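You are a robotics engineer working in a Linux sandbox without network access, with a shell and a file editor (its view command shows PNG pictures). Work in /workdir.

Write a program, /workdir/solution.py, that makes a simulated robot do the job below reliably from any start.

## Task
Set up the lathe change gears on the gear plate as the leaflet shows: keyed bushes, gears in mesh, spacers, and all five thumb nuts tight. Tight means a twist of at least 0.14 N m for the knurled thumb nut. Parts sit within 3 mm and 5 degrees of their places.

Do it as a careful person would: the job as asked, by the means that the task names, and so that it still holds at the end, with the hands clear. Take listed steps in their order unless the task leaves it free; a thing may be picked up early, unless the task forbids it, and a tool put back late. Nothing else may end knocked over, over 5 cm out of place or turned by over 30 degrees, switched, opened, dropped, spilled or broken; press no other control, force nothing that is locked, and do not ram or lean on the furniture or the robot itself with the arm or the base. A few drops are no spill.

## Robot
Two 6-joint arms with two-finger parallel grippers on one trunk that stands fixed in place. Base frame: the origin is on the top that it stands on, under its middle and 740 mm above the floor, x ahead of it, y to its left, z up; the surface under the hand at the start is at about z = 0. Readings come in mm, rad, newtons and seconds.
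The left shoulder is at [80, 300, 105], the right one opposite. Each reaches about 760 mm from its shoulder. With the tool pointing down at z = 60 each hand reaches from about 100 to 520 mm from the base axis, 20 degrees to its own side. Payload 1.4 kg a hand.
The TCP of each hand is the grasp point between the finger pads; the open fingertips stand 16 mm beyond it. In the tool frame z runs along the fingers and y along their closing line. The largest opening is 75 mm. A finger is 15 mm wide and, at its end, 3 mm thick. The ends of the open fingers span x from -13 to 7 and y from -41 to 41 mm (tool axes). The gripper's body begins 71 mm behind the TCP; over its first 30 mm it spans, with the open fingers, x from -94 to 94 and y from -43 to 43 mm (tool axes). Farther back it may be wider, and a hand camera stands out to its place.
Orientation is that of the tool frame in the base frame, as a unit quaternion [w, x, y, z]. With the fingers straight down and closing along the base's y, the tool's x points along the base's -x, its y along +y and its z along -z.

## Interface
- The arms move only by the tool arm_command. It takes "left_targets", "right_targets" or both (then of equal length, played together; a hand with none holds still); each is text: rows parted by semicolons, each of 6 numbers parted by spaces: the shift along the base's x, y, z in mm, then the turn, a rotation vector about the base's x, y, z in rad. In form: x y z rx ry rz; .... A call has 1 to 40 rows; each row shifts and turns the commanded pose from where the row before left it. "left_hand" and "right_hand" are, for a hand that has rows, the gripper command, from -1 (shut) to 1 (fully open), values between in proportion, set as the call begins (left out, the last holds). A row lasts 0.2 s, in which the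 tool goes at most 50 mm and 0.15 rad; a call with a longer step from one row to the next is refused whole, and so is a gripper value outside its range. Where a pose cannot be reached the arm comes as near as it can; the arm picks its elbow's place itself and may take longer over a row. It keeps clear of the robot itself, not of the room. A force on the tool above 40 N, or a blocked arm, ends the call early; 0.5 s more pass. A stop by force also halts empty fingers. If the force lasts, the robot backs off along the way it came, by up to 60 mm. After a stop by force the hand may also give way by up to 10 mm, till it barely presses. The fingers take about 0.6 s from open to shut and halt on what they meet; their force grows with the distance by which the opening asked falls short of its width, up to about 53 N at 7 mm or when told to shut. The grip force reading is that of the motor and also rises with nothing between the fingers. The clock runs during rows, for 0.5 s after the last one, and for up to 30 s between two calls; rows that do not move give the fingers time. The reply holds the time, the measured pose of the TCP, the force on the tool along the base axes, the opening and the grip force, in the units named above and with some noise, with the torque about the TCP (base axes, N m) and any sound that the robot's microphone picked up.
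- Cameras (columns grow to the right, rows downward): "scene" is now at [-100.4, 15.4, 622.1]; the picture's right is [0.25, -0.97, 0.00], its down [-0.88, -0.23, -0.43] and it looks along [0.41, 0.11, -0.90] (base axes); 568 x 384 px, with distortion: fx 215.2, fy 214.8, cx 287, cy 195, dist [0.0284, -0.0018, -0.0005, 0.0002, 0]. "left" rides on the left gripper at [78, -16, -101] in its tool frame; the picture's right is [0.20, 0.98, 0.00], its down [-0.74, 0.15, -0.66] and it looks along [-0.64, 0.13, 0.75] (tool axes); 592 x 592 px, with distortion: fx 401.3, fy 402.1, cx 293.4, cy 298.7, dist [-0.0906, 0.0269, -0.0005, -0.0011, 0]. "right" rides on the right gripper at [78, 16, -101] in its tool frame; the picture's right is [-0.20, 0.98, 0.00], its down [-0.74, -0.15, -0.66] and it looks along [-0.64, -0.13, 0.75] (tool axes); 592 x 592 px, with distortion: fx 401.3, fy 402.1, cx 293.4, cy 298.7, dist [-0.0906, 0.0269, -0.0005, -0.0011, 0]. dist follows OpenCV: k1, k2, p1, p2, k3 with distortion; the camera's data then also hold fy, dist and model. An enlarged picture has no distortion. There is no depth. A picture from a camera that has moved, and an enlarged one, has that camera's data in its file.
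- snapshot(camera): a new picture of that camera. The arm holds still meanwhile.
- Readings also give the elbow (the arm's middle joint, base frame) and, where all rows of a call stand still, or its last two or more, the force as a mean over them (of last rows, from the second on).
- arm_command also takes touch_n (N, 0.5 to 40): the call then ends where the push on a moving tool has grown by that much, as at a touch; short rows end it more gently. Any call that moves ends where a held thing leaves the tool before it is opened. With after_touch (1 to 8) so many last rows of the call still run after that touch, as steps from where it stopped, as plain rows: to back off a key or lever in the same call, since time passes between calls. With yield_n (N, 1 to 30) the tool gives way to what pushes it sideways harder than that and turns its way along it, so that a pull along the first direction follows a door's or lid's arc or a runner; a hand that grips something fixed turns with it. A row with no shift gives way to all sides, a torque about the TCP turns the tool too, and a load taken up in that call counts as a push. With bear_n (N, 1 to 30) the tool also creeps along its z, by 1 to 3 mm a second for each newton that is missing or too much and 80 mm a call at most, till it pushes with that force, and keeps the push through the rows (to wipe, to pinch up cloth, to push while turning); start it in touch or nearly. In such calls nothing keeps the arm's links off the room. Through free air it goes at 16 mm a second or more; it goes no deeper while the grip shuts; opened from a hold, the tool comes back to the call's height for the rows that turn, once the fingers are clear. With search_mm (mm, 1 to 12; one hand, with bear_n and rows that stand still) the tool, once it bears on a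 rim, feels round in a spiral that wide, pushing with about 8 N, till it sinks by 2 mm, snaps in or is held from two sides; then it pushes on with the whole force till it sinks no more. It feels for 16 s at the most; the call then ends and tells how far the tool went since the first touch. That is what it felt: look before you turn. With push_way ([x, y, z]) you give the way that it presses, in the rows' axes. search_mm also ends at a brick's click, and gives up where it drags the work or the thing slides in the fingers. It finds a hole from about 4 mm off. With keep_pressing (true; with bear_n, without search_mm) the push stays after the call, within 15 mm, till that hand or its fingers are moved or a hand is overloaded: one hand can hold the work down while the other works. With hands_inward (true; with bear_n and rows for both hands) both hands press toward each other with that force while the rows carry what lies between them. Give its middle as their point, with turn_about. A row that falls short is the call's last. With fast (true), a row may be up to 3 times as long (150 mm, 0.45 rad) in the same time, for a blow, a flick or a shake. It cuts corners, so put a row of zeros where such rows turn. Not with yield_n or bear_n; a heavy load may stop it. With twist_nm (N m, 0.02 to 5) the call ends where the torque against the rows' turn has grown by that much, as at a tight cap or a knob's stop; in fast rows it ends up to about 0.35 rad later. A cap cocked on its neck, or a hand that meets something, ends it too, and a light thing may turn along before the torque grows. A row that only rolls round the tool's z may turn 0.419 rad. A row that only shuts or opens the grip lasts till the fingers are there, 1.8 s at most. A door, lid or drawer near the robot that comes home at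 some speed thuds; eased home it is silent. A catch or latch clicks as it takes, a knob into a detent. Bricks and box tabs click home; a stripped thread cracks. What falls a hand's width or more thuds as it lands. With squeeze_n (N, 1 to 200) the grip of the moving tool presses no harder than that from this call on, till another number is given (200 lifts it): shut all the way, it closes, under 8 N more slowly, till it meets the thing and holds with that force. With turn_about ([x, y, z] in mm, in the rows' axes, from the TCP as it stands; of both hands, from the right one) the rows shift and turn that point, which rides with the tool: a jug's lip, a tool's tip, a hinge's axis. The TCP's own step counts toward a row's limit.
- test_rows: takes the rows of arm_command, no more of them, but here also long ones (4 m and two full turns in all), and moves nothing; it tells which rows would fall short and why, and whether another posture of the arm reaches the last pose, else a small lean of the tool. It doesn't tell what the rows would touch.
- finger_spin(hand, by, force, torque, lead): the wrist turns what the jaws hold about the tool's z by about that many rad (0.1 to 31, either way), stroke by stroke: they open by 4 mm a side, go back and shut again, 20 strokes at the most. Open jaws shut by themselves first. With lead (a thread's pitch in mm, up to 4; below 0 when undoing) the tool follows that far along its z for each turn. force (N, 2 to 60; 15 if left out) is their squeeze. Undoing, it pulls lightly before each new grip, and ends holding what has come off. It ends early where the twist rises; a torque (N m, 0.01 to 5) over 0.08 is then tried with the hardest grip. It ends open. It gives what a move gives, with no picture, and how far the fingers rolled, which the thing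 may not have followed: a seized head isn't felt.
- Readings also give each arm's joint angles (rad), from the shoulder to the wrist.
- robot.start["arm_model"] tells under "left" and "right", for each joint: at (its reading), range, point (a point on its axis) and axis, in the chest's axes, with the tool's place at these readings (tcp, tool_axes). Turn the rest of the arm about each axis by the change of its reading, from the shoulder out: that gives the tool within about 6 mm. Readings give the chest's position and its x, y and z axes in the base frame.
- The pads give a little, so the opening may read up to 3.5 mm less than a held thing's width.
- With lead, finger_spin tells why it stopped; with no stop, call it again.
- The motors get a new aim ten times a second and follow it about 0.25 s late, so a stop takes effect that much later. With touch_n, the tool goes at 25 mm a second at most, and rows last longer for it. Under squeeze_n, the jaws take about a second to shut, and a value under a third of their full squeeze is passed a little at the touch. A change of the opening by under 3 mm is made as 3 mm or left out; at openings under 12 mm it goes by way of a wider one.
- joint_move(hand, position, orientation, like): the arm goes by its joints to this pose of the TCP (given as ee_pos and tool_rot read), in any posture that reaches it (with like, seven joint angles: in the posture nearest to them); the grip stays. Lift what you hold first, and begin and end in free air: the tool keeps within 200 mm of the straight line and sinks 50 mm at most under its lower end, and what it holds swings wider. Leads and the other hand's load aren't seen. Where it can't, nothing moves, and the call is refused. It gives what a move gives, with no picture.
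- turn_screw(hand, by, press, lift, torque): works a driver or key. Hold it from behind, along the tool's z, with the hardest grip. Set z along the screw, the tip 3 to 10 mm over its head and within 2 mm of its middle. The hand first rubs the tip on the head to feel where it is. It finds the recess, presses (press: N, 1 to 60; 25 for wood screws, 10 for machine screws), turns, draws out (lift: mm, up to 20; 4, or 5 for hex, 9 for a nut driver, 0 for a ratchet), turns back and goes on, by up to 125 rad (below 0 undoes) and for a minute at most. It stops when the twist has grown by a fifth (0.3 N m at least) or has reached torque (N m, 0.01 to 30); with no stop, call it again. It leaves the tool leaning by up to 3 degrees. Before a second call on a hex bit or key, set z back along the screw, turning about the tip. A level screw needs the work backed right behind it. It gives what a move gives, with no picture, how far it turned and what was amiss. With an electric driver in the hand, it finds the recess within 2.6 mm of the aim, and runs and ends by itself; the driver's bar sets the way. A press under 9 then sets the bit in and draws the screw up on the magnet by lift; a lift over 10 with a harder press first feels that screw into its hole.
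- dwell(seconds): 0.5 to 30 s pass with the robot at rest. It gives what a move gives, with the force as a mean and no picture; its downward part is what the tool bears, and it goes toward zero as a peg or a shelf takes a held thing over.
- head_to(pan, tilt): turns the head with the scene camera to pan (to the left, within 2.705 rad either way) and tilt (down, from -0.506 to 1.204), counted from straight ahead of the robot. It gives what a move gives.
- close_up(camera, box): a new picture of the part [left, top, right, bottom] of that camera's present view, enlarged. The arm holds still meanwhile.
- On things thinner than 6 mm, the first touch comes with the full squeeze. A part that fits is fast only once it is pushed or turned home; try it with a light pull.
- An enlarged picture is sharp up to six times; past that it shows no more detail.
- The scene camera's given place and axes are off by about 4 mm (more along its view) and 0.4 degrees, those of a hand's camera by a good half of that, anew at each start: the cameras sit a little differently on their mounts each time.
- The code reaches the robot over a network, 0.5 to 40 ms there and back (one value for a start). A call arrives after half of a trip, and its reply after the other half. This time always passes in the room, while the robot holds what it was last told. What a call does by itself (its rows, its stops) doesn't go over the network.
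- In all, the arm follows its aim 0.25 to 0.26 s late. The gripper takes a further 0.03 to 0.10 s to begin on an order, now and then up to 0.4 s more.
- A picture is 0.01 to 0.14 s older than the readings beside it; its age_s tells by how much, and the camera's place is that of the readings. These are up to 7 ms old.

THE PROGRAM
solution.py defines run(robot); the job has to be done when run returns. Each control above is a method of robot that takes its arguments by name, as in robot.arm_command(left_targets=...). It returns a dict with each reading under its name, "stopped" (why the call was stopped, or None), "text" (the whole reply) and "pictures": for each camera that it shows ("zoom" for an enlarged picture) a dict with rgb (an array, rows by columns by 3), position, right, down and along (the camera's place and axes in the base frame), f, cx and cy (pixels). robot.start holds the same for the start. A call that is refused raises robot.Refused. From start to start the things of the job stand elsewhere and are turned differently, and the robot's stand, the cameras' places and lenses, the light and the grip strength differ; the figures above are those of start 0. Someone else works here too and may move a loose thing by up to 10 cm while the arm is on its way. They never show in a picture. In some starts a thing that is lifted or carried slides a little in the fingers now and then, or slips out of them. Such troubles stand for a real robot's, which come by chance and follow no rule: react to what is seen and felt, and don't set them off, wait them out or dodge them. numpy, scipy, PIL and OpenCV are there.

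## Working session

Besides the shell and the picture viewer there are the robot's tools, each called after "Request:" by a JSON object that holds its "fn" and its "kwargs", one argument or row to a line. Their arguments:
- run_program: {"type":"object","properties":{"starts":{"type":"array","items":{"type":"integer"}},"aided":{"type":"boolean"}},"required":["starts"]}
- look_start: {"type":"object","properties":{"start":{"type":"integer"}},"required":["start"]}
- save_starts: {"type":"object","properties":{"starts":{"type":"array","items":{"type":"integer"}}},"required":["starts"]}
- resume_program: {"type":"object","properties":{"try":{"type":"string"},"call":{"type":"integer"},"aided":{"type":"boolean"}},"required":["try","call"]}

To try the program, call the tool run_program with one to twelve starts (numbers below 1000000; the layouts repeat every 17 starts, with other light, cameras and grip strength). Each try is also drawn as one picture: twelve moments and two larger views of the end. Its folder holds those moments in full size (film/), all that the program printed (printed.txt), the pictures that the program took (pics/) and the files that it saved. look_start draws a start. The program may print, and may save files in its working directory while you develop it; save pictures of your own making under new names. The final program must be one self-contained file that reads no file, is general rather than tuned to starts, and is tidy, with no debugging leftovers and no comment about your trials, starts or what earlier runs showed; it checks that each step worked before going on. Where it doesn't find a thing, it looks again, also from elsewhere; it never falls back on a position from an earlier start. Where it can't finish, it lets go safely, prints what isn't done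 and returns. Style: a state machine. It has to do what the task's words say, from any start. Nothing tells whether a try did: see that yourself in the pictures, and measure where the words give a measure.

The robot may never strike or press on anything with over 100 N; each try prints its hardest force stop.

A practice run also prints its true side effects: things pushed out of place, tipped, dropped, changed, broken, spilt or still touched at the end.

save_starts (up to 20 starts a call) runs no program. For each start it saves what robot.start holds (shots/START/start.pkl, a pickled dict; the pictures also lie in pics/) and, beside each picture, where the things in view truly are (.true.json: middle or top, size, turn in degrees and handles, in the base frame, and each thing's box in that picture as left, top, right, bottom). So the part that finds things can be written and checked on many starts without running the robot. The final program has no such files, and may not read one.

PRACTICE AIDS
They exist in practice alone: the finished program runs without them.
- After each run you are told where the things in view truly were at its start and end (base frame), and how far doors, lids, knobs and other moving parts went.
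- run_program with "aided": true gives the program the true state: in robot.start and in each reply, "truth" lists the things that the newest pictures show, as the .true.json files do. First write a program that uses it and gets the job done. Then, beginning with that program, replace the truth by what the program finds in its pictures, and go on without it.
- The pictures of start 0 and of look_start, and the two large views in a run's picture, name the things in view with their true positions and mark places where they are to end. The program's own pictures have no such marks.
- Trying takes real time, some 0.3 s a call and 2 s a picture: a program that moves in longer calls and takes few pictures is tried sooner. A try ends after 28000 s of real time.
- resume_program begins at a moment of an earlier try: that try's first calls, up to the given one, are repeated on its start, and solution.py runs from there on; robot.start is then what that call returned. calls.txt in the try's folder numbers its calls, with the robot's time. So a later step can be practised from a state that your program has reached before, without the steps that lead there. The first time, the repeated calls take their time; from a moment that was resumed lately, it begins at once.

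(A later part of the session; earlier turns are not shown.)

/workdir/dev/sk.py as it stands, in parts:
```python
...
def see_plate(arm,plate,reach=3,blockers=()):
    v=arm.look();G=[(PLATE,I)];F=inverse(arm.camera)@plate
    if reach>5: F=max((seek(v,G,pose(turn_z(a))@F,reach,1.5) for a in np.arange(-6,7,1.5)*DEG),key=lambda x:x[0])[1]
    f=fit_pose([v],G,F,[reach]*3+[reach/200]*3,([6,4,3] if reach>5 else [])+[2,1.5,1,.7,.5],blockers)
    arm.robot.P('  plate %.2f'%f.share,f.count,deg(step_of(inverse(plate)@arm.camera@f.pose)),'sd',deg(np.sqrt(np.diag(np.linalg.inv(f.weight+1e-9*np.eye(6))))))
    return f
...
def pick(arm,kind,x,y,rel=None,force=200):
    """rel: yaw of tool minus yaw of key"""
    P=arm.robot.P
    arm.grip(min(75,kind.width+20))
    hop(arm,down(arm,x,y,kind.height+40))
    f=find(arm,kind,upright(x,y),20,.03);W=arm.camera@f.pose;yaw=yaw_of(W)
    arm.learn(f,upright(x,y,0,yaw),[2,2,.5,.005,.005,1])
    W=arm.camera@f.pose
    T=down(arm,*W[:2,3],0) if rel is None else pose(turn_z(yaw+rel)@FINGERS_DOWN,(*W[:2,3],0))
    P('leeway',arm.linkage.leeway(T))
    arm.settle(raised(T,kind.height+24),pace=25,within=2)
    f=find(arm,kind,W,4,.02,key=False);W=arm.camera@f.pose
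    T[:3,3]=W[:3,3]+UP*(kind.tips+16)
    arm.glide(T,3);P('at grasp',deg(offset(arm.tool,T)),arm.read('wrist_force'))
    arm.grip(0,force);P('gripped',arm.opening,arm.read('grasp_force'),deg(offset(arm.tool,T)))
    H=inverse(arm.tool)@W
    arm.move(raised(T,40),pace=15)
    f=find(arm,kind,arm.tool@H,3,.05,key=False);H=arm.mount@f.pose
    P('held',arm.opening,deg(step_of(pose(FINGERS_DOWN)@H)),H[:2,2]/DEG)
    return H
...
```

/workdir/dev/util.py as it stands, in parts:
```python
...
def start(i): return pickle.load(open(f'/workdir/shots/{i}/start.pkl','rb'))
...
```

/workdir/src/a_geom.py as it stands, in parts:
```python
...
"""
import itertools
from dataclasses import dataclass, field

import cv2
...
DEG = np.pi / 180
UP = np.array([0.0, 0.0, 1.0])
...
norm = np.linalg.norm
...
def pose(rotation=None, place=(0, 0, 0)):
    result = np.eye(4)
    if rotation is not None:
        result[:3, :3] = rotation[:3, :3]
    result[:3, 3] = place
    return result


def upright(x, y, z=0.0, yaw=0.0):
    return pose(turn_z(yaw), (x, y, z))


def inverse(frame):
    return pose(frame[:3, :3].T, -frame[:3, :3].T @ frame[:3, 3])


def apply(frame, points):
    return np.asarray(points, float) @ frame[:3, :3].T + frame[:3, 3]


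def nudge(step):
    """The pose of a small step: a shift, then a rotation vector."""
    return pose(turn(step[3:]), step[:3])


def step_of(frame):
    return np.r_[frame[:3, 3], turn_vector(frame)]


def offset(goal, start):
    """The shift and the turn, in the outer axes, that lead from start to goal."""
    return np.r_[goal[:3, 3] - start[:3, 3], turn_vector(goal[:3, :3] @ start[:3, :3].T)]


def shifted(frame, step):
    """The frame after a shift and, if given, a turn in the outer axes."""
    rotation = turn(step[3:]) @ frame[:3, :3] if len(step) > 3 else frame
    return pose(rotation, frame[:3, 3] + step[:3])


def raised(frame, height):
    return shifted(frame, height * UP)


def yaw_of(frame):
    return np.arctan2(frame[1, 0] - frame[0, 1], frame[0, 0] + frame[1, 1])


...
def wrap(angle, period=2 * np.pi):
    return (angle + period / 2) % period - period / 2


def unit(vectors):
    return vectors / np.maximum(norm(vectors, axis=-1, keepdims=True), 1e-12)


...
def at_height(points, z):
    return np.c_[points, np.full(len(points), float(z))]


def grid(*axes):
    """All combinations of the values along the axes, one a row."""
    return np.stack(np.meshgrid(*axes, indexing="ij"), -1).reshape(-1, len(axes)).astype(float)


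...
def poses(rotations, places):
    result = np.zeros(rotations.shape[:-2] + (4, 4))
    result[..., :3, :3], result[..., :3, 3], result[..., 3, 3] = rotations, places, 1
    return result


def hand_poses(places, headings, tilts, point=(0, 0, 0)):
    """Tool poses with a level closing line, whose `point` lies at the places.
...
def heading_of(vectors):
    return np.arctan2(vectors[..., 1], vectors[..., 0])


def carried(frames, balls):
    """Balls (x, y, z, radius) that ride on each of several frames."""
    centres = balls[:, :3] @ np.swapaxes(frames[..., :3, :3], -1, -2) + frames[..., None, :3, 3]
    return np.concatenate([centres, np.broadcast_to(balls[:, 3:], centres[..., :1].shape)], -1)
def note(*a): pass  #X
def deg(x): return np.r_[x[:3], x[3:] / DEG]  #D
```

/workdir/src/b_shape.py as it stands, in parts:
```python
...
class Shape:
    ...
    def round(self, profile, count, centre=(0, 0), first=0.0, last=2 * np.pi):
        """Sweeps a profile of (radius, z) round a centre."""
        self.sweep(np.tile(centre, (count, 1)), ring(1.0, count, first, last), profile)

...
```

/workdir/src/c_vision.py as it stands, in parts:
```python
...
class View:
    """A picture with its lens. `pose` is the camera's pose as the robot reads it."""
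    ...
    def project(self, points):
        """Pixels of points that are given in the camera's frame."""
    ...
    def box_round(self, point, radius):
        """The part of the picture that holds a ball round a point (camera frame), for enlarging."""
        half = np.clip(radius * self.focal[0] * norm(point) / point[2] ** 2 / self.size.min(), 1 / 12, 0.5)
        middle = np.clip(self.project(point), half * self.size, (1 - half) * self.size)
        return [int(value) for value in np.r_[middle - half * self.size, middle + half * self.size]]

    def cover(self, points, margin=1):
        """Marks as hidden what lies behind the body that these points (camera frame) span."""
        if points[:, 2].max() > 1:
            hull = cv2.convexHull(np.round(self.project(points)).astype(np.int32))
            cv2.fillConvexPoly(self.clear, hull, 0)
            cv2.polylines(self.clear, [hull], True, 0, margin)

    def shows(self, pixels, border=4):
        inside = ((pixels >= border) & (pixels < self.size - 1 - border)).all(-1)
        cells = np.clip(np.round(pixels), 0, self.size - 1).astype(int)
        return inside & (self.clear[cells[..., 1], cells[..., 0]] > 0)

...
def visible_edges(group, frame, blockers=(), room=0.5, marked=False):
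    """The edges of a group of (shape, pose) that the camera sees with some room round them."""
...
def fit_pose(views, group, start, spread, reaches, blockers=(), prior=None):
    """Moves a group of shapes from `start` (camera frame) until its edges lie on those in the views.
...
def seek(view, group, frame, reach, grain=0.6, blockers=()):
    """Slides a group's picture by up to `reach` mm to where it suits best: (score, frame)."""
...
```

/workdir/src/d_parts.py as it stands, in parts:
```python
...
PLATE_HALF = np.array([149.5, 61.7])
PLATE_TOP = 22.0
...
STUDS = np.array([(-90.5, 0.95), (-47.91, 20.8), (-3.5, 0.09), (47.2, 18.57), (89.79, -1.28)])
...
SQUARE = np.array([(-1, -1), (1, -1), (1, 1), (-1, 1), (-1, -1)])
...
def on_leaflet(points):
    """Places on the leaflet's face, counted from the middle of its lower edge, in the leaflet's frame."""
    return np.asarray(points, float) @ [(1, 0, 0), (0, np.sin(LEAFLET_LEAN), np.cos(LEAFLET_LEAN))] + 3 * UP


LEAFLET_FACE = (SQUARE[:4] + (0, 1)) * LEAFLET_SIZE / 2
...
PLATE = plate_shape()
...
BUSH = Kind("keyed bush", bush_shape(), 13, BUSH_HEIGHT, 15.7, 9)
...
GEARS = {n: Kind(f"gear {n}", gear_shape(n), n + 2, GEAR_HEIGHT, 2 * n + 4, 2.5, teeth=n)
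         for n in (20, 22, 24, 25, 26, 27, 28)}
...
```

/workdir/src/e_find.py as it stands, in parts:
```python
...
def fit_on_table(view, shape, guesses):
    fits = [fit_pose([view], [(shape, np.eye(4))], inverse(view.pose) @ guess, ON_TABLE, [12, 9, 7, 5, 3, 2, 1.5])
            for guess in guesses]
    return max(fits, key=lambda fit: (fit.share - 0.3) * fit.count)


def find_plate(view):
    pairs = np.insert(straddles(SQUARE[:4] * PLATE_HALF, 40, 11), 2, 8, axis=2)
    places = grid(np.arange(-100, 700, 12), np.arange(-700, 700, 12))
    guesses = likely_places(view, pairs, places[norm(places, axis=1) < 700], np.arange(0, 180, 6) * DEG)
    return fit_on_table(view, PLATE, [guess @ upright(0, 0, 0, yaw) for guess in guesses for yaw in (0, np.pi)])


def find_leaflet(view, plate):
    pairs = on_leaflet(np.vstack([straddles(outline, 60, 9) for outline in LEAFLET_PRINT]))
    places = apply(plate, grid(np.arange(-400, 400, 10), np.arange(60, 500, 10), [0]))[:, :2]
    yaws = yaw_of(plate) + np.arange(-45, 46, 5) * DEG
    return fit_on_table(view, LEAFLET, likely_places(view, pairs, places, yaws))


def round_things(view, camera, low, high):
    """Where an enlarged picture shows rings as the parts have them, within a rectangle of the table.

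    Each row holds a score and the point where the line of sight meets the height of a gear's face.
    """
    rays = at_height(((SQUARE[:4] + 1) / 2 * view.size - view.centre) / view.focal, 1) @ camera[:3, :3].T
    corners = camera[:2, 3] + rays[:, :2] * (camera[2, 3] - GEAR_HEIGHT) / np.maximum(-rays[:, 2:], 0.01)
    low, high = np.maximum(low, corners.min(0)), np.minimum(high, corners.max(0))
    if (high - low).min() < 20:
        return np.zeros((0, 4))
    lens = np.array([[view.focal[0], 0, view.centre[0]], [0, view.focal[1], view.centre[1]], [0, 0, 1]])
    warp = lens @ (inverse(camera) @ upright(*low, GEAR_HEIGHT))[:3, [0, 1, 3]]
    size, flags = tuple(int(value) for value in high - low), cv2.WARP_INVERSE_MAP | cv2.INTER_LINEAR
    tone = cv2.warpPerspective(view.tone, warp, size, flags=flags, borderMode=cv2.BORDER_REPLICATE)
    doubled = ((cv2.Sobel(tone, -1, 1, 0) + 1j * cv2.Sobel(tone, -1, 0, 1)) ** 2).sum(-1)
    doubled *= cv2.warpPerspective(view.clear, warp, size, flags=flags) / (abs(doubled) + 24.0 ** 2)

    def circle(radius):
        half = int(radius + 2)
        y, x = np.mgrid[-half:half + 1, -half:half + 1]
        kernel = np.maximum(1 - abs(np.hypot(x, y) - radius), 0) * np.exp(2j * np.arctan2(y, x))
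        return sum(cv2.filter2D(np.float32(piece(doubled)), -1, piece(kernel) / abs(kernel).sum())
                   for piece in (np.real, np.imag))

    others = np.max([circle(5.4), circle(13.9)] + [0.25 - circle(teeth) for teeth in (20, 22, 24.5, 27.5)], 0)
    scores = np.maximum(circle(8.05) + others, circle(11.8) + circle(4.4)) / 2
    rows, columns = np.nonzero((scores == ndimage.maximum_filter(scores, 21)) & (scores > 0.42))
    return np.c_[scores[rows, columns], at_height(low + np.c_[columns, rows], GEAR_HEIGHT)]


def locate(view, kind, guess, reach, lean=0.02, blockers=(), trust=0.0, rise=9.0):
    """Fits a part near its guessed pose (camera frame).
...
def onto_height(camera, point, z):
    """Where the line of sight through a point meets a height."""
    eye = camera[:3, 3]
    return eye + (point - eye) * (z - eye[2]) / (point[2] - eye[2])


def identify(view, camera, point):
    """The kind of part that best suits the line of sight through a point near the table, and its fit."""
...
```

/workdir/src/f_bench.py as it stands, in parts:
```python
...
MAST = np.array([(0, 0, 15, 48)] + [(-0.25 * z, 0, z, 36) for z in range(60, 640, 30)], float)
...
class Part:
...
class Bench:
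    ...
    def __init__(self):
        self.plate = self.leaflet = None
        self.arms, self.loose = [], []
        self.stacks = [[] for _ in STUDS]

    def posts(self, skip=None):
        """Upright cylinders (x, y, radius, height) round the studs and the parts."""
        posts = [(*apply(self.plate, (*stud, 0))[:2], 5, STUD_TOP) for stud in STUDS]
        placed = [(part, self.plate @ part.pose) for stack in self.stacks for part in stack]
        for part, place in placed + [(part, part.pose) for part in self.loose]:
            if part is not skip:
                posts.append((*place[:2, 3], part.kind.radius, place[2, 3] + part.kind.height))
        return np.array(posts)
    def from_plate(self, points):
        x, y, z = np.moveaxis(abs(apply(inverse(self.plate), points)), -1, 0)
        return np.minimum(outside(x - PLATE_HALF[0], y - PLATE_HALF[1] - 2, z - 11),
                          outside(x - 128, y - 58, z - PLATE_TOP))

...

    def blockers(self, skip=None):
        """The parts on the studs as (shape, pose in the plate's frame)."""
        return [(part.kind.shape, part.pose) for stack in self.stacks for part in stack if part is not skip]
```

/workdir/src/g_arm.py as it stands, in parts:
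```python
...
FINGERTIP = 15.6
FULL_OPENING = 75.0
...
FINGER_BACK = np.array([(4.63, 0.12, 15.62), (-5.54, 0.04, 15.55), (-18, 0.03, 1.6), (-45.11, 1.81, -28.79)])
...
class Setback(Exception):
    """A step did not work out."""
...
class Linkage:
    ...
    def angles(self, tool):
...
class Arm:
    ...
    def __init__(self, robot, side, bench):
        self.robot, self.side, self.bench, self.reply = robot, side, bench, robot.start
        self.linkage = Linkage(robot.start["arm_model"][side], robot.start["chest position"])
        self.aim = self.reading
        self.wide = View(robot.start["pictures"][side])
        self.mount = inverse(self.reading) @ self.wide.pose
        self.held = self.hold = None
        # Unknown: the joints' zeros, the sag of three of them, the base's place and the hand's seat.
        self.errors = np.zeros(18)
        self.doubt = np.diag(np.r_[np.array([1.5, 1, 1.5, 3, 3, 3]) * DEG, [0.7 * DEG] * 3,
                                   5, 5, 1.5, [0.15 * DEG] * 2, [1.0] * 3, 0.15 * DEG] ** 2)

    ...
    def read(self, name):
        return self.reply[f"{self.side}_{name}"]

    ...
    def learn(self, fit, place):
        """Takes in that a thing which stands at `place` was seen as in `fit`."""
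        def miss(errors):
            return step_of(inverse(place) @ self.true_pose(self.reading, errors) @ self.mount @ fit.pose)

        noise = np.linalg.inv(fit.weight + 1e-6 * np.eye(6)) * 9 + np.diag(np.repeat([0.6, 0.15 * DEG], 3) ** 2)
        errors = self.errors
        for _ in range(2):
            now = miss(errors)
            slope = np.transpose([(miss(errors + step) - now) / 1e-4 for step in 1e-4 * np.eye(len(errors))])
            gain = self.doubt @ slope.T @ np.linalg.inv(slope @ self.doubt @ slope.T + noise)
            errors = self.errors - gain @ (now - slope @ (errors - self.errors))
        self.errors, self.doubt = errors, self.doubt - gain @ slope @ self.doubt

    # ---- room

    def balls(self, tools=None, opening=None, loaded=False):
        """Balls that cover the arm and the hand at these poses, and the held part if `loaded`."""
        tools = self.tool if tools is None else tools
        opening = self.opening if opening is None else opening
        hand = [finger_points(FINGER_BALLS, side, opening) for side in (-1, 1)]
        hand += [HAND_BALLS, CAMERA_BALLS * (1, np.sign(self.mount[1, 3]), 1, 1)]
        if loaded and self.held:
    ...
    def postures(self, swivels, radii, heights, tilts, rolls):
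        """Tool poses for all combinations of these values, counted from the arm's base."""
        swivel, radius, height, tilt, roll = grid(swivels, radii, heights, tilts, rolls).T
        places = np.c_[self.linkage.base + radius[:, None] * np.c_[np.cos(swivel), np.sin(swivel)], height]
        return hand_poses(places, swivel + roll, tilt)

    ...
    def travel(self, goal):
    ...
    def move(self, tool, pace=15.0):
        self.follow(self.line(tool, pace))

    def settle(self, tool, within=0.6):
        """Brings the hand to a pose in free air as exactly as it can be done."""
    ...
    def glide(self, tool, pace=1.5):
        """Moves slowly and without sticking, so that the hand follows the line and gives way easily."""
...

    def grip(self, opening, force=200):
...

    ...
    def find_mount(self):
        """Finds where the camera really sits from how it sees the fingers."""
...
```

```bash
cd /workdir; python3 - <<'E'
s=open('src/c_vision.py').read()
s+='''

def take_in(values, doubt, miss, fit):
    """Better values, and their covariance, after a sighting: they should bring the step `miss(values)` to nought."""
    noise = np.linalg.inv(fit.weight + 1e-6 * np.eye(6)) * 9 + np.diag(np.repeat([0.6, 0.15 * DEG], 3) ** 2)
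    better = values
    for _ in range(2):
        now = miss(better)
        slope = np.transpose([(miss(better + step) - now) / 1e-4 for step in 1e-4 * np.eye(len(values))])
        gain = doubt @ slope.T @ np.linalg.inv(slope @ doubt @ slope.T + noise)
        better = values - gain @ (now - slope @ (better - values))
    return better, doubt - gain @ slope @ doubt
'''
open('src/c_vision.py','w').write(s)
s=open('src/g_arm.py').read()
a=s.index('        noise = np.linalg.inv(fit.weight');b=s.index('    # ---- room')
s=s[:a]+'        self.errors, self.doubt = take_in(self.errors, self.doubt, miss, fit)\n\n'+s[b:]
s=s.replace("5, 5, 1.5, [0.15 * DEG] * 2","3, 3, 1.5, [0.15 * DEG] * 2")
open('src/g_arm.py','w').write(s)
s=open('src/e_find.py').read()
s=s.replace('''def round_things''','''def refit_plate(views, guess, reach, blockers=()):
    """Fits the plate to within `reach` mm of its guessed pose (camera frame); the first view holds all of it."""
    group = [(PLATE, np.eye(4))]
    sight = unit(guess[:3, 3])
    twists = np.arange(-(reach // 10), reach // 10 + 1) * 1.5 * DEG
    _, frame = max((seek(views[0], group, pose(turn(sight * twist)) @ guess, reach, 1.5, blockers)
                    for twist in twists), key=lambda found: found[0])
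    return fit_pose(views, group, frame, [reach] * 3 + [reach / 300] * 3,
                    [6, 4] * (reach > 10) + [3, 2, 1.5, 1, 0.7, 0.5], blockers)


def round_things''')
open('src/e_find.py','w').write(s)
s=open('src/a_geom.py').read()
s=s.replace('''    return shifted(frame, height * UP)
''','''    return poses(frame[..., :3, :3], frame[..., :3, 3] + height * UP)
''')
s=s.replace('''    return np.arctan2(frame[1, 0] - frame[0, 1], frame[0, 0] + frame[1, 1])''','''    return np.arctan2(frame[..., 1, 0] - frame[..., 0, 1], frame[..., 0, 0] + frame[..., 1, 1])''')
s=s.replace('''    return pose(frame[:3, :3].T, -frame[:3, :3].T @ frame[:3, 3])''','''    return np.linalg.inv(frame)''')
s=s.replace('import itertools\n','import itertools\nfrom collections import Counter\n')
s=s.replace('''def carried(''','''def hand_heading(tools):
    return heading_of(tools[..., :2, 1]) - np.pi / 2


def carried(''')
open('src/a_geom.py','w').write(s)
s=open('src/f_bench.py').read()
s=s.replace('''        self.stacks = [[] for _ in STUDS]
''','''        self.stacks = [[] for _ in STUDS]
        self.table = [(0.0, 0.0)]             # points that are known to lie on the table

    def on_table(self, points, margin):
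        corners = [apply(self.plate, at_height(SQUARE * PLATE_HALF, 0))[:, :2],
                   apply(self.leaflet, on_leaflet(LEAFLET_FACE[:2]))[:, :2]]
        hull = cv2.convexHull(np.float32(np.vstack([self.table, *corners, *(arm.linkage.base for arm in self.arms)])))
        return np.array([cv2.pointPolygonTest(hull, tuple(point[:2]), True) for point in points]) > margin
''')
s=s.replace('''    def blockers(self, skip=None):
        """The parts on the studs as (shape, pose in the plate's frame)."""
        return [(part.kind.shape, part.pose) for stack in self.stacks for part in stack if part is not skip]''','''    def blockers(self, plate, skip=None):
        """The parts on the studs as (shape, pose), given the plate's pose."""
        return [(part.kind.shape, plate @ part.pose) for stack in self.stacks for part in stack if part is not skip]''')
open('src/f_bench.py','w').write(s)
E
cat > src/h_head.py <<'E'
from g_arm import *
# ---------------------------------------------------------------- the head

FAR_MERIT = 0.95


class Head:
    """The scene camera. It learns how it really sits by looking at the plate from several sides."""

    def __init__(self, robot, bench):
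        self.robot, self.bench = robot, bench
        self.wide = View(robot.start["pictures"]["scene"])
        self.seat = np.eye(4)

    @property
    def camera(self):
        return self.wide.pose @ self.seat

    def turn(self, pan, tilt=1.2):
        self.robot.head_to(pan=float(np.clip(wrap(pan), -2.7, 2.7)), tilt=tilt)
        self.wide = View(self.robot.snapshot(camera="scene")["pictures"]["scene"])

    def bearing(self, point):
        return heading_of(point[:2] - MAST[-1, :2])

    def sees(self, point):
        seen = apply(inverse(self.camera), point)
        return seen[2] > 0 and self.wide.shows(self.wide.project(seen), 35)

    def look(self, at, radius):
        box = self.wide.box_round(apply(inverse(self.camera), at), radius)
        view = View(self.robot.close_up(camera="scene", box=box)["pictures"]["zoom"])
        view.pose = self.camera
        return view

    def find_fixtures(self):
        """Finds the plate and the leaflet in the present picture."""
        plate = find_plate(self.wide)
        place = self.camera @ plate.pose
        close = self.look(place[:3, 3], 175)
        plate = fit_on_table(close, PLATE, [place, place @ upright(0, 0, 0, np.pi)])
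        leaflet = find_leaflet(self.wide, self.camera @ plate.pose)
        self.bench.plate, self.bench.leaflet = self.camera @ plate.pose, self.camera @ leaflet.pose
        note('fixtures', plate.share, leaflet.share)  #D
        return plate.share > 0.55 and leaflet.share > 0.45

    def calibrate(self):
        """Finds the camera's seat, and with it the exact places of the plate and the leaflet."""
        rough, leaflet = self.bench.plate, inverse(self.bench.plate) @ self.bench.leaflet
        values, doubt = np.zeros(10), np.diag(np.r_[3, 3, 5, [0.5 * DEG] * 3, 20, 20, 0.3, 0.05] ** 2)
        for aside, tilt in ((-1.0, 1.15), (0, 0.65), (1.0, 1.15), (0, 1.2)):
            self.turn(self.bearing(rough[:3, 3]) + aside, tilt)
            fit = refit_plate([self.look(rough[:3, 3], 175)], inverse(self.camera) @ self.bench.plate, 25)

            def miss(trial):
                return step_of(inverse(rough @ upright(*trial[6:])) @ self.wide.pose @ nudge(trial[:6]) @ fit.pose)

            note('head', fit.share, deg(miss(values)))  #D
            if fit.share > 0.5:
                values, doubt = take_in(values, doubt, miss, fit)
                self.seat, self.bench.plate = nudge(values[:6]), rough @ upright(*values[6:])
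        note('head seat', deg(values[:6]), values[6:])  #D
        self.bench.leaflet = self.bench.plate @ leaflet

    def search(self, wanted, near, aside=None):
        """Looks over the table, from a point outward, till the loose parts include the wanted kinds."""
        spots = at_height(grid(np.arange(-7, 8), np.arange(-7, 8)) @ [(200, 0), (100, 173)] + near[:2], 0)
        spots = spots[norm(spots - self.bench.plate[:3, 3], axis=1) < 720]
        spots = sorted(spots, key=lambda spot: norm(spot - near))
        if aside is not None:
            self.turn(aside)
            spots = [spot for spot in spots if self.sees(spot)]
        while spots and wanted - Counter(part.kind for part in self.bench.loose):
            spot = spots.pop(next((k for k, spot in enumerate(spots[:8]) if self.sees(spot)), 0))
            if not self.sees(spot):
                self.turn(self.bearing(spot), min(np.arctan2(MAST[-1, 2], norm(spot[:2] - MAST[-1, :2])), 1.2))
            gather_parts(self.bench, self.look(spot, 145), self.camera, spot, wanted)


def gather_parts(bench, view, camera, spot, wanted):
    """Adds the wanted parts that an enlarged picture shows round a spot of the table to the loose ones."""
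    view.cover(apply(inverse(camera) @ bench.leaflet, on_leaflet(LEAFLET_FACE)), 5)
    rings = round_things(view, camera, spot[:2] - 170, spot[:2] + 170)
    for point in rings[np.argsort(-rings[:, 0]), 1:][:16]:
        known = any(norm(onto_height(camera, point, part.kind.height)[:2] - part.pose[:2, 3]) < part.kind.radius + 10
                    for part in bench.loose)
        if known or bench.from_plate(point) < 5:
            continue
        kind, fit = identify(view, camera, point)
        whole = fit.count > 0.8 * len(visible_edges([(kind.shape, np.eye(4))], fit.pose, room=1.0)[0])
        if fit.merit > 0.8: note('  found', kind.name, '%.2f' % fit.merit, whole, (camera @ fit.pose)[:3, 3], round(yaw_of(camera @ fit.pose) / DEG))  #D
        if whole and fit.merit > FAR_MERIT and kind in wanted - Counter(part.kind for part in bench.loose):
            place = camera @ fit.pose
            bench.loose.append(Part(kind, upright(*place[:2, 3], 0, yaw_of(place))))
            bench.table.append(place[:2, 3])
E
cat > src/i_hand.py <<'E'
from h_head import *
# ---------------------------------------------------------------- what a hand can do

NEAR_MERIT = 0.8
HOVER = 45.0
FINGER_PLAY = 14.0
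TILTS = np.array([0, 0.15, -0.15, 0.3, -0.3, 0.45, -0.45, 0.6, -0.6, 0.72, -0.75, 0.82])
ALL_ROUND = np.arange(0, 360, 7.5) * DEG


def drawn_back(tools, height):
    """The poses from which a hand comes down to these."""
    return poses(tools[..., :3, :3], tools[..., :3, 3] + height * (UP - tools[..., :3, 2] * (0.7, 0.7, 0)))


def grasps_of(kind):
    """The tool's poses, in a part's own frame, in which the fingers hold it well."""
    headings = ALL_ROUND
    if kind is BUSH:
        headings = ALL_ROUND[abs(np.sin(ALL_ROUND)) < 0.55]
    elif kind in GEARS.values():
        gaps = (np.arange(kind.teeth) + 0.5) * 2 * np.pi / kind.teeth
        headings = np.r_[gaps + np.pi / 2, gaps - np.pi / 2][:kind.teeth * (1 + kind.teeth % 2)]
    headings, tilts = grid(headings, TILTS).T
    lowest = (FINGER_BACK[:3, 0] * np.sin(tilts[:, None]) + FINGER_BACK[:3, 2] * np.cos(tilts[:, None])).max(1)
    pad = np.array([-1.0, 0.0, FINGERTIP - 5.5])
    heights = kind.tips + lowest - pad[0] * np.sin(tilts) - pad[2] * np.cos(tilts)
    return hand_poses(heights[:, None] * UP, headings, tilts, pad)


class Hand(Arm):
    """An arm that sees and handles the parts."""

    def __init__(self, robot, side, bench):
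        super().__init__(robot, side, bench)
        self.plate = None         # where this hand last saw the plate
        self.calibrated = False

    # ---- choosing poses

    def effort(self, tools, opening, skip=None):
        """How awkward it is to work at each pose; infinite where it can't be done."""
        above = drawn_back(tools, HOVER)
        leeway = np.minimum(self.leeway(tools), self.leeway(above))
        efforts, able = np.full(len(tools), np.inf), leeway > 0.05
        if able.any():
            room = np.minimum(self.room(tools[able], opening, skip), self.room(above[able], opening, skip))
            tilts = np.arccos(np.clip(-tools[able, 2, 2], -1, 1))
            far = norm(tools[able, :2, 3] - self.linkage.base, axis=1) / 450
            efforts[able] = np.where(room > 1, 0.3 / (leeway[able] + 0.1) + 6 / (abs(room) + 2) + 2 * tilts + far ** 2,
                                     np.inf)
        return efforts

    def viewpoints(self, point, distance, room):
        """Poses with this much room from which a point shows, `distance` beyond the TCP."""
        headings, tilts = grid(ALL_ROUND, [0, 0.25, 0.5]).T
        tools = hand_poses(point, headings, tilts, np.array([15 - 0.5 * distance, 0, distance]))
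        tools = tools[self.leeway(tools) > 0.15]
        return tools[self.room(tools, FULL_OPENING) > room] if len(tools) else tools

    def park(self, swivel=2.2):
        goal = self.postures([np.sign(self.linkage.base[1]) * swivel], [280], [130], [0], [0])[0]
        if norm(offset(goal, self.tool)[:3]) > 40:
            self.travel(goal)

    # ---- seeing

    def in_hand(self):
        return [(self.held.kind.shape, self.tool @ self.hold)] if self.held else []

    def see_plate(self, reach=9, close=()):
        plate = self.bench.plate
        blockers = [(shape, inverse(plate) @ place) for shape, place in self.bench.blockers(plate) + self.in_hand()]
        views = [self.look(), *close]
        fit = refit_plate(views, inverse(self.camera) @ plate, reach, blockers)
        note('  plate %.2f' % fit.share, fit.count, deg(step_of(inverse(plate) @ self.camera @ fit.pose)))  #D
        if fit.share < 0.5 or fit.count < 80:
            raise Setback(f"the {self.side} hand doesn't see the plate")
        self.learn(fit, plate)
        self.plate = self.camera @ fit.pose

    def look_at(self, kind, place, reach):
        return self.look(apply(place, kind.height / 2 * UP), max(kind.radius, 0.8 * kind.height) + reach + 4)

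    def see_part(self, kind, guess, reach, lean=0.02, blockers=(), trust=0.0, view=None):
        """The pose of a part that is thought to be at `guess`, or None if it isn't there."""
        view = view or self.look_at(kind, guess, reach)
        blockers = [(shape, inverse(guess) @ place) for shape, place in blockers]
        fit = locate(view, kind, inverse(self.camera) @ guess, reach, lean, blockers, trust)
        note('  see', kind.name, 'sh %.2f lk %.2f key %.2f' % (fit.share, fit.likeness, fit.key), fit.count, deg(offset(self.camera @ fit.pose, guess)))  #D
        return self.camera @ fit.pose if fit.merit > NEAR_MERIT else None

    def see_held(self):
        """Measures anew how the held part lies in the fingers. Gives the picture."""
        kind, guess = self.held.kind, self.tool @ self.hold
        view = self.look_at(kind, guess, 5)
        for reach, lean in ((3, 0.05), (9, 0.2)):
            place = self.see_part(kind, guess, reach, lean, [(PLATE, self.bench.plate)], 1.5, view)
            if place is not None:
                self.hold = inverse(self.tool) @ place
                return view
        raise Setback(f"the {kind.name} doesn't show in the fingers")

    def see_placed(self, part, reach=3):
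        """The pose, in the plate's frame, of a part that was put on a stud, or None if it isn't there."""
        blockers = self.bench.blockers(self.plate, part) + self.in_hand() + [(PLATE, self.plate)]
        place = self.see_part(part.kind, self.plate @ part.pose, reach, 0.01, blockers, 0.6)
        return None if place is None else inverse(self.plate) @ place

    def calibrate(self):
        """Learns how the camera sits and how the readings are off, by looking at the plate from three sides."""
        for roll in (0, 1.5, -1.5):
            tools = self.viewpoints(raised(self.bench.plate, PLATE_TOP)[:3, 3], 125, 40)
            if not len(tools):
                raise Setback(f"the {self.side} hand can't get a look at the plate")
            self.travel(tools[np.argmin(abs(self.linkage.angles(tools)[:, 5] - roll) + 3 * tools[:, 2, 2])])
            self.settle(self.tool, within=10)
            if not self.calibrated:
                self.calibrated = self.find_mount()
            self.see_plate(50 if roll == 0 else 30)
        self.calibrated = True
        note('errors', self.errors[:9] / DEG, self.errors[9:])  #D

    # ---- handling

    def holds(self, kind):
        return -5 < self.opening - kind.width < 3

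    def take(self, part, grasp):
        """Grips a part from right above it and lifts it. `grasp` is the tool's pose in the part's frame."""
        kind = part.kind
        self.settle(drawn_back(part.pose @ grasp, kind.height - kind.tips + 7), within=1.5)
        place = self.see_part(kind, part.pose, 5, trust=1.5)
        if place is None:
            return False
        part.pose = upright(*place[:3, 3], yaw_of(place))
        self.glide(drawn_back(part.pose @ grasp, kind.height - kind.tips + 3), 3)
        self.glide(part.pose @ grasp, 3)
        if norm(offset(self.tool, part.pose @ grasp)[:3]) > 4:
            raise Setback(f"the fingers don't get down round the {kind.name}")
        if norm(offset(self.tool, part.pose @ grasp)[:3]) > 1:
            self.settle(part.pose @ grasp, within=0.8)
        note('at grasp', deg(offset(self.tool, part.pose @ grasp)))  #D
        self.grip(0)
        note('gripped', self.opening, self.read('grasp_force'))  #D
        if not self.holds(kind):
            raise Setback(f"the fingers missed the {kind.name}")
        self.bench.loose.remove(part)
        self.held, self.hold = part, inverse(grasp)
        self.move(drawn_back(part.pose @ grasp, HOVER), 8)
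        if not self.holds(kind):
            raise Setback(f"the {kind.name} slipped out")
        return True

    def let_go(self):
        """Opens the fingers round the part, which rests on something, and draws them back."""
        self.glide(self.tool)
        self.grip(self.held.kind.width + 9)
        self.held = None
        self.glide(drawn_back(self.tool, 24), 4)
        self.move(drawn_back(self.tool, HOVER - 20))

    def put_down(self, place):
        """Sets the held part on the table."""
        part = self.held
        self.travel(drawn_back(place @ inverse(self.hold), HOVER))
        self.settle(raised(place, 10) @ inverse(self.hold), within=2)
        for depth in (6, 10, 14):
            self.glide(raised(place, -depth) @ inverse(self.hold), 2)
            note('down', depth, (self.tool @ self.hold)[2, 3])  #D
            if (self.tool @ self.hold)[2, 3] > 2.5 - depth:
                break
        part.pose, part.tried = place, []
        self.bench.loose.append(part)
        self.let_go()
E
grep -n "twist" -A12 runs/01[0-3]*/replies.txt | grep -v "^--" | grep -iv "left_\|right_\|chest\|head pan\|clock" | cut -c1-260 | sort | uniq -c | sort -rn | head
```

```text
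(no output)
```

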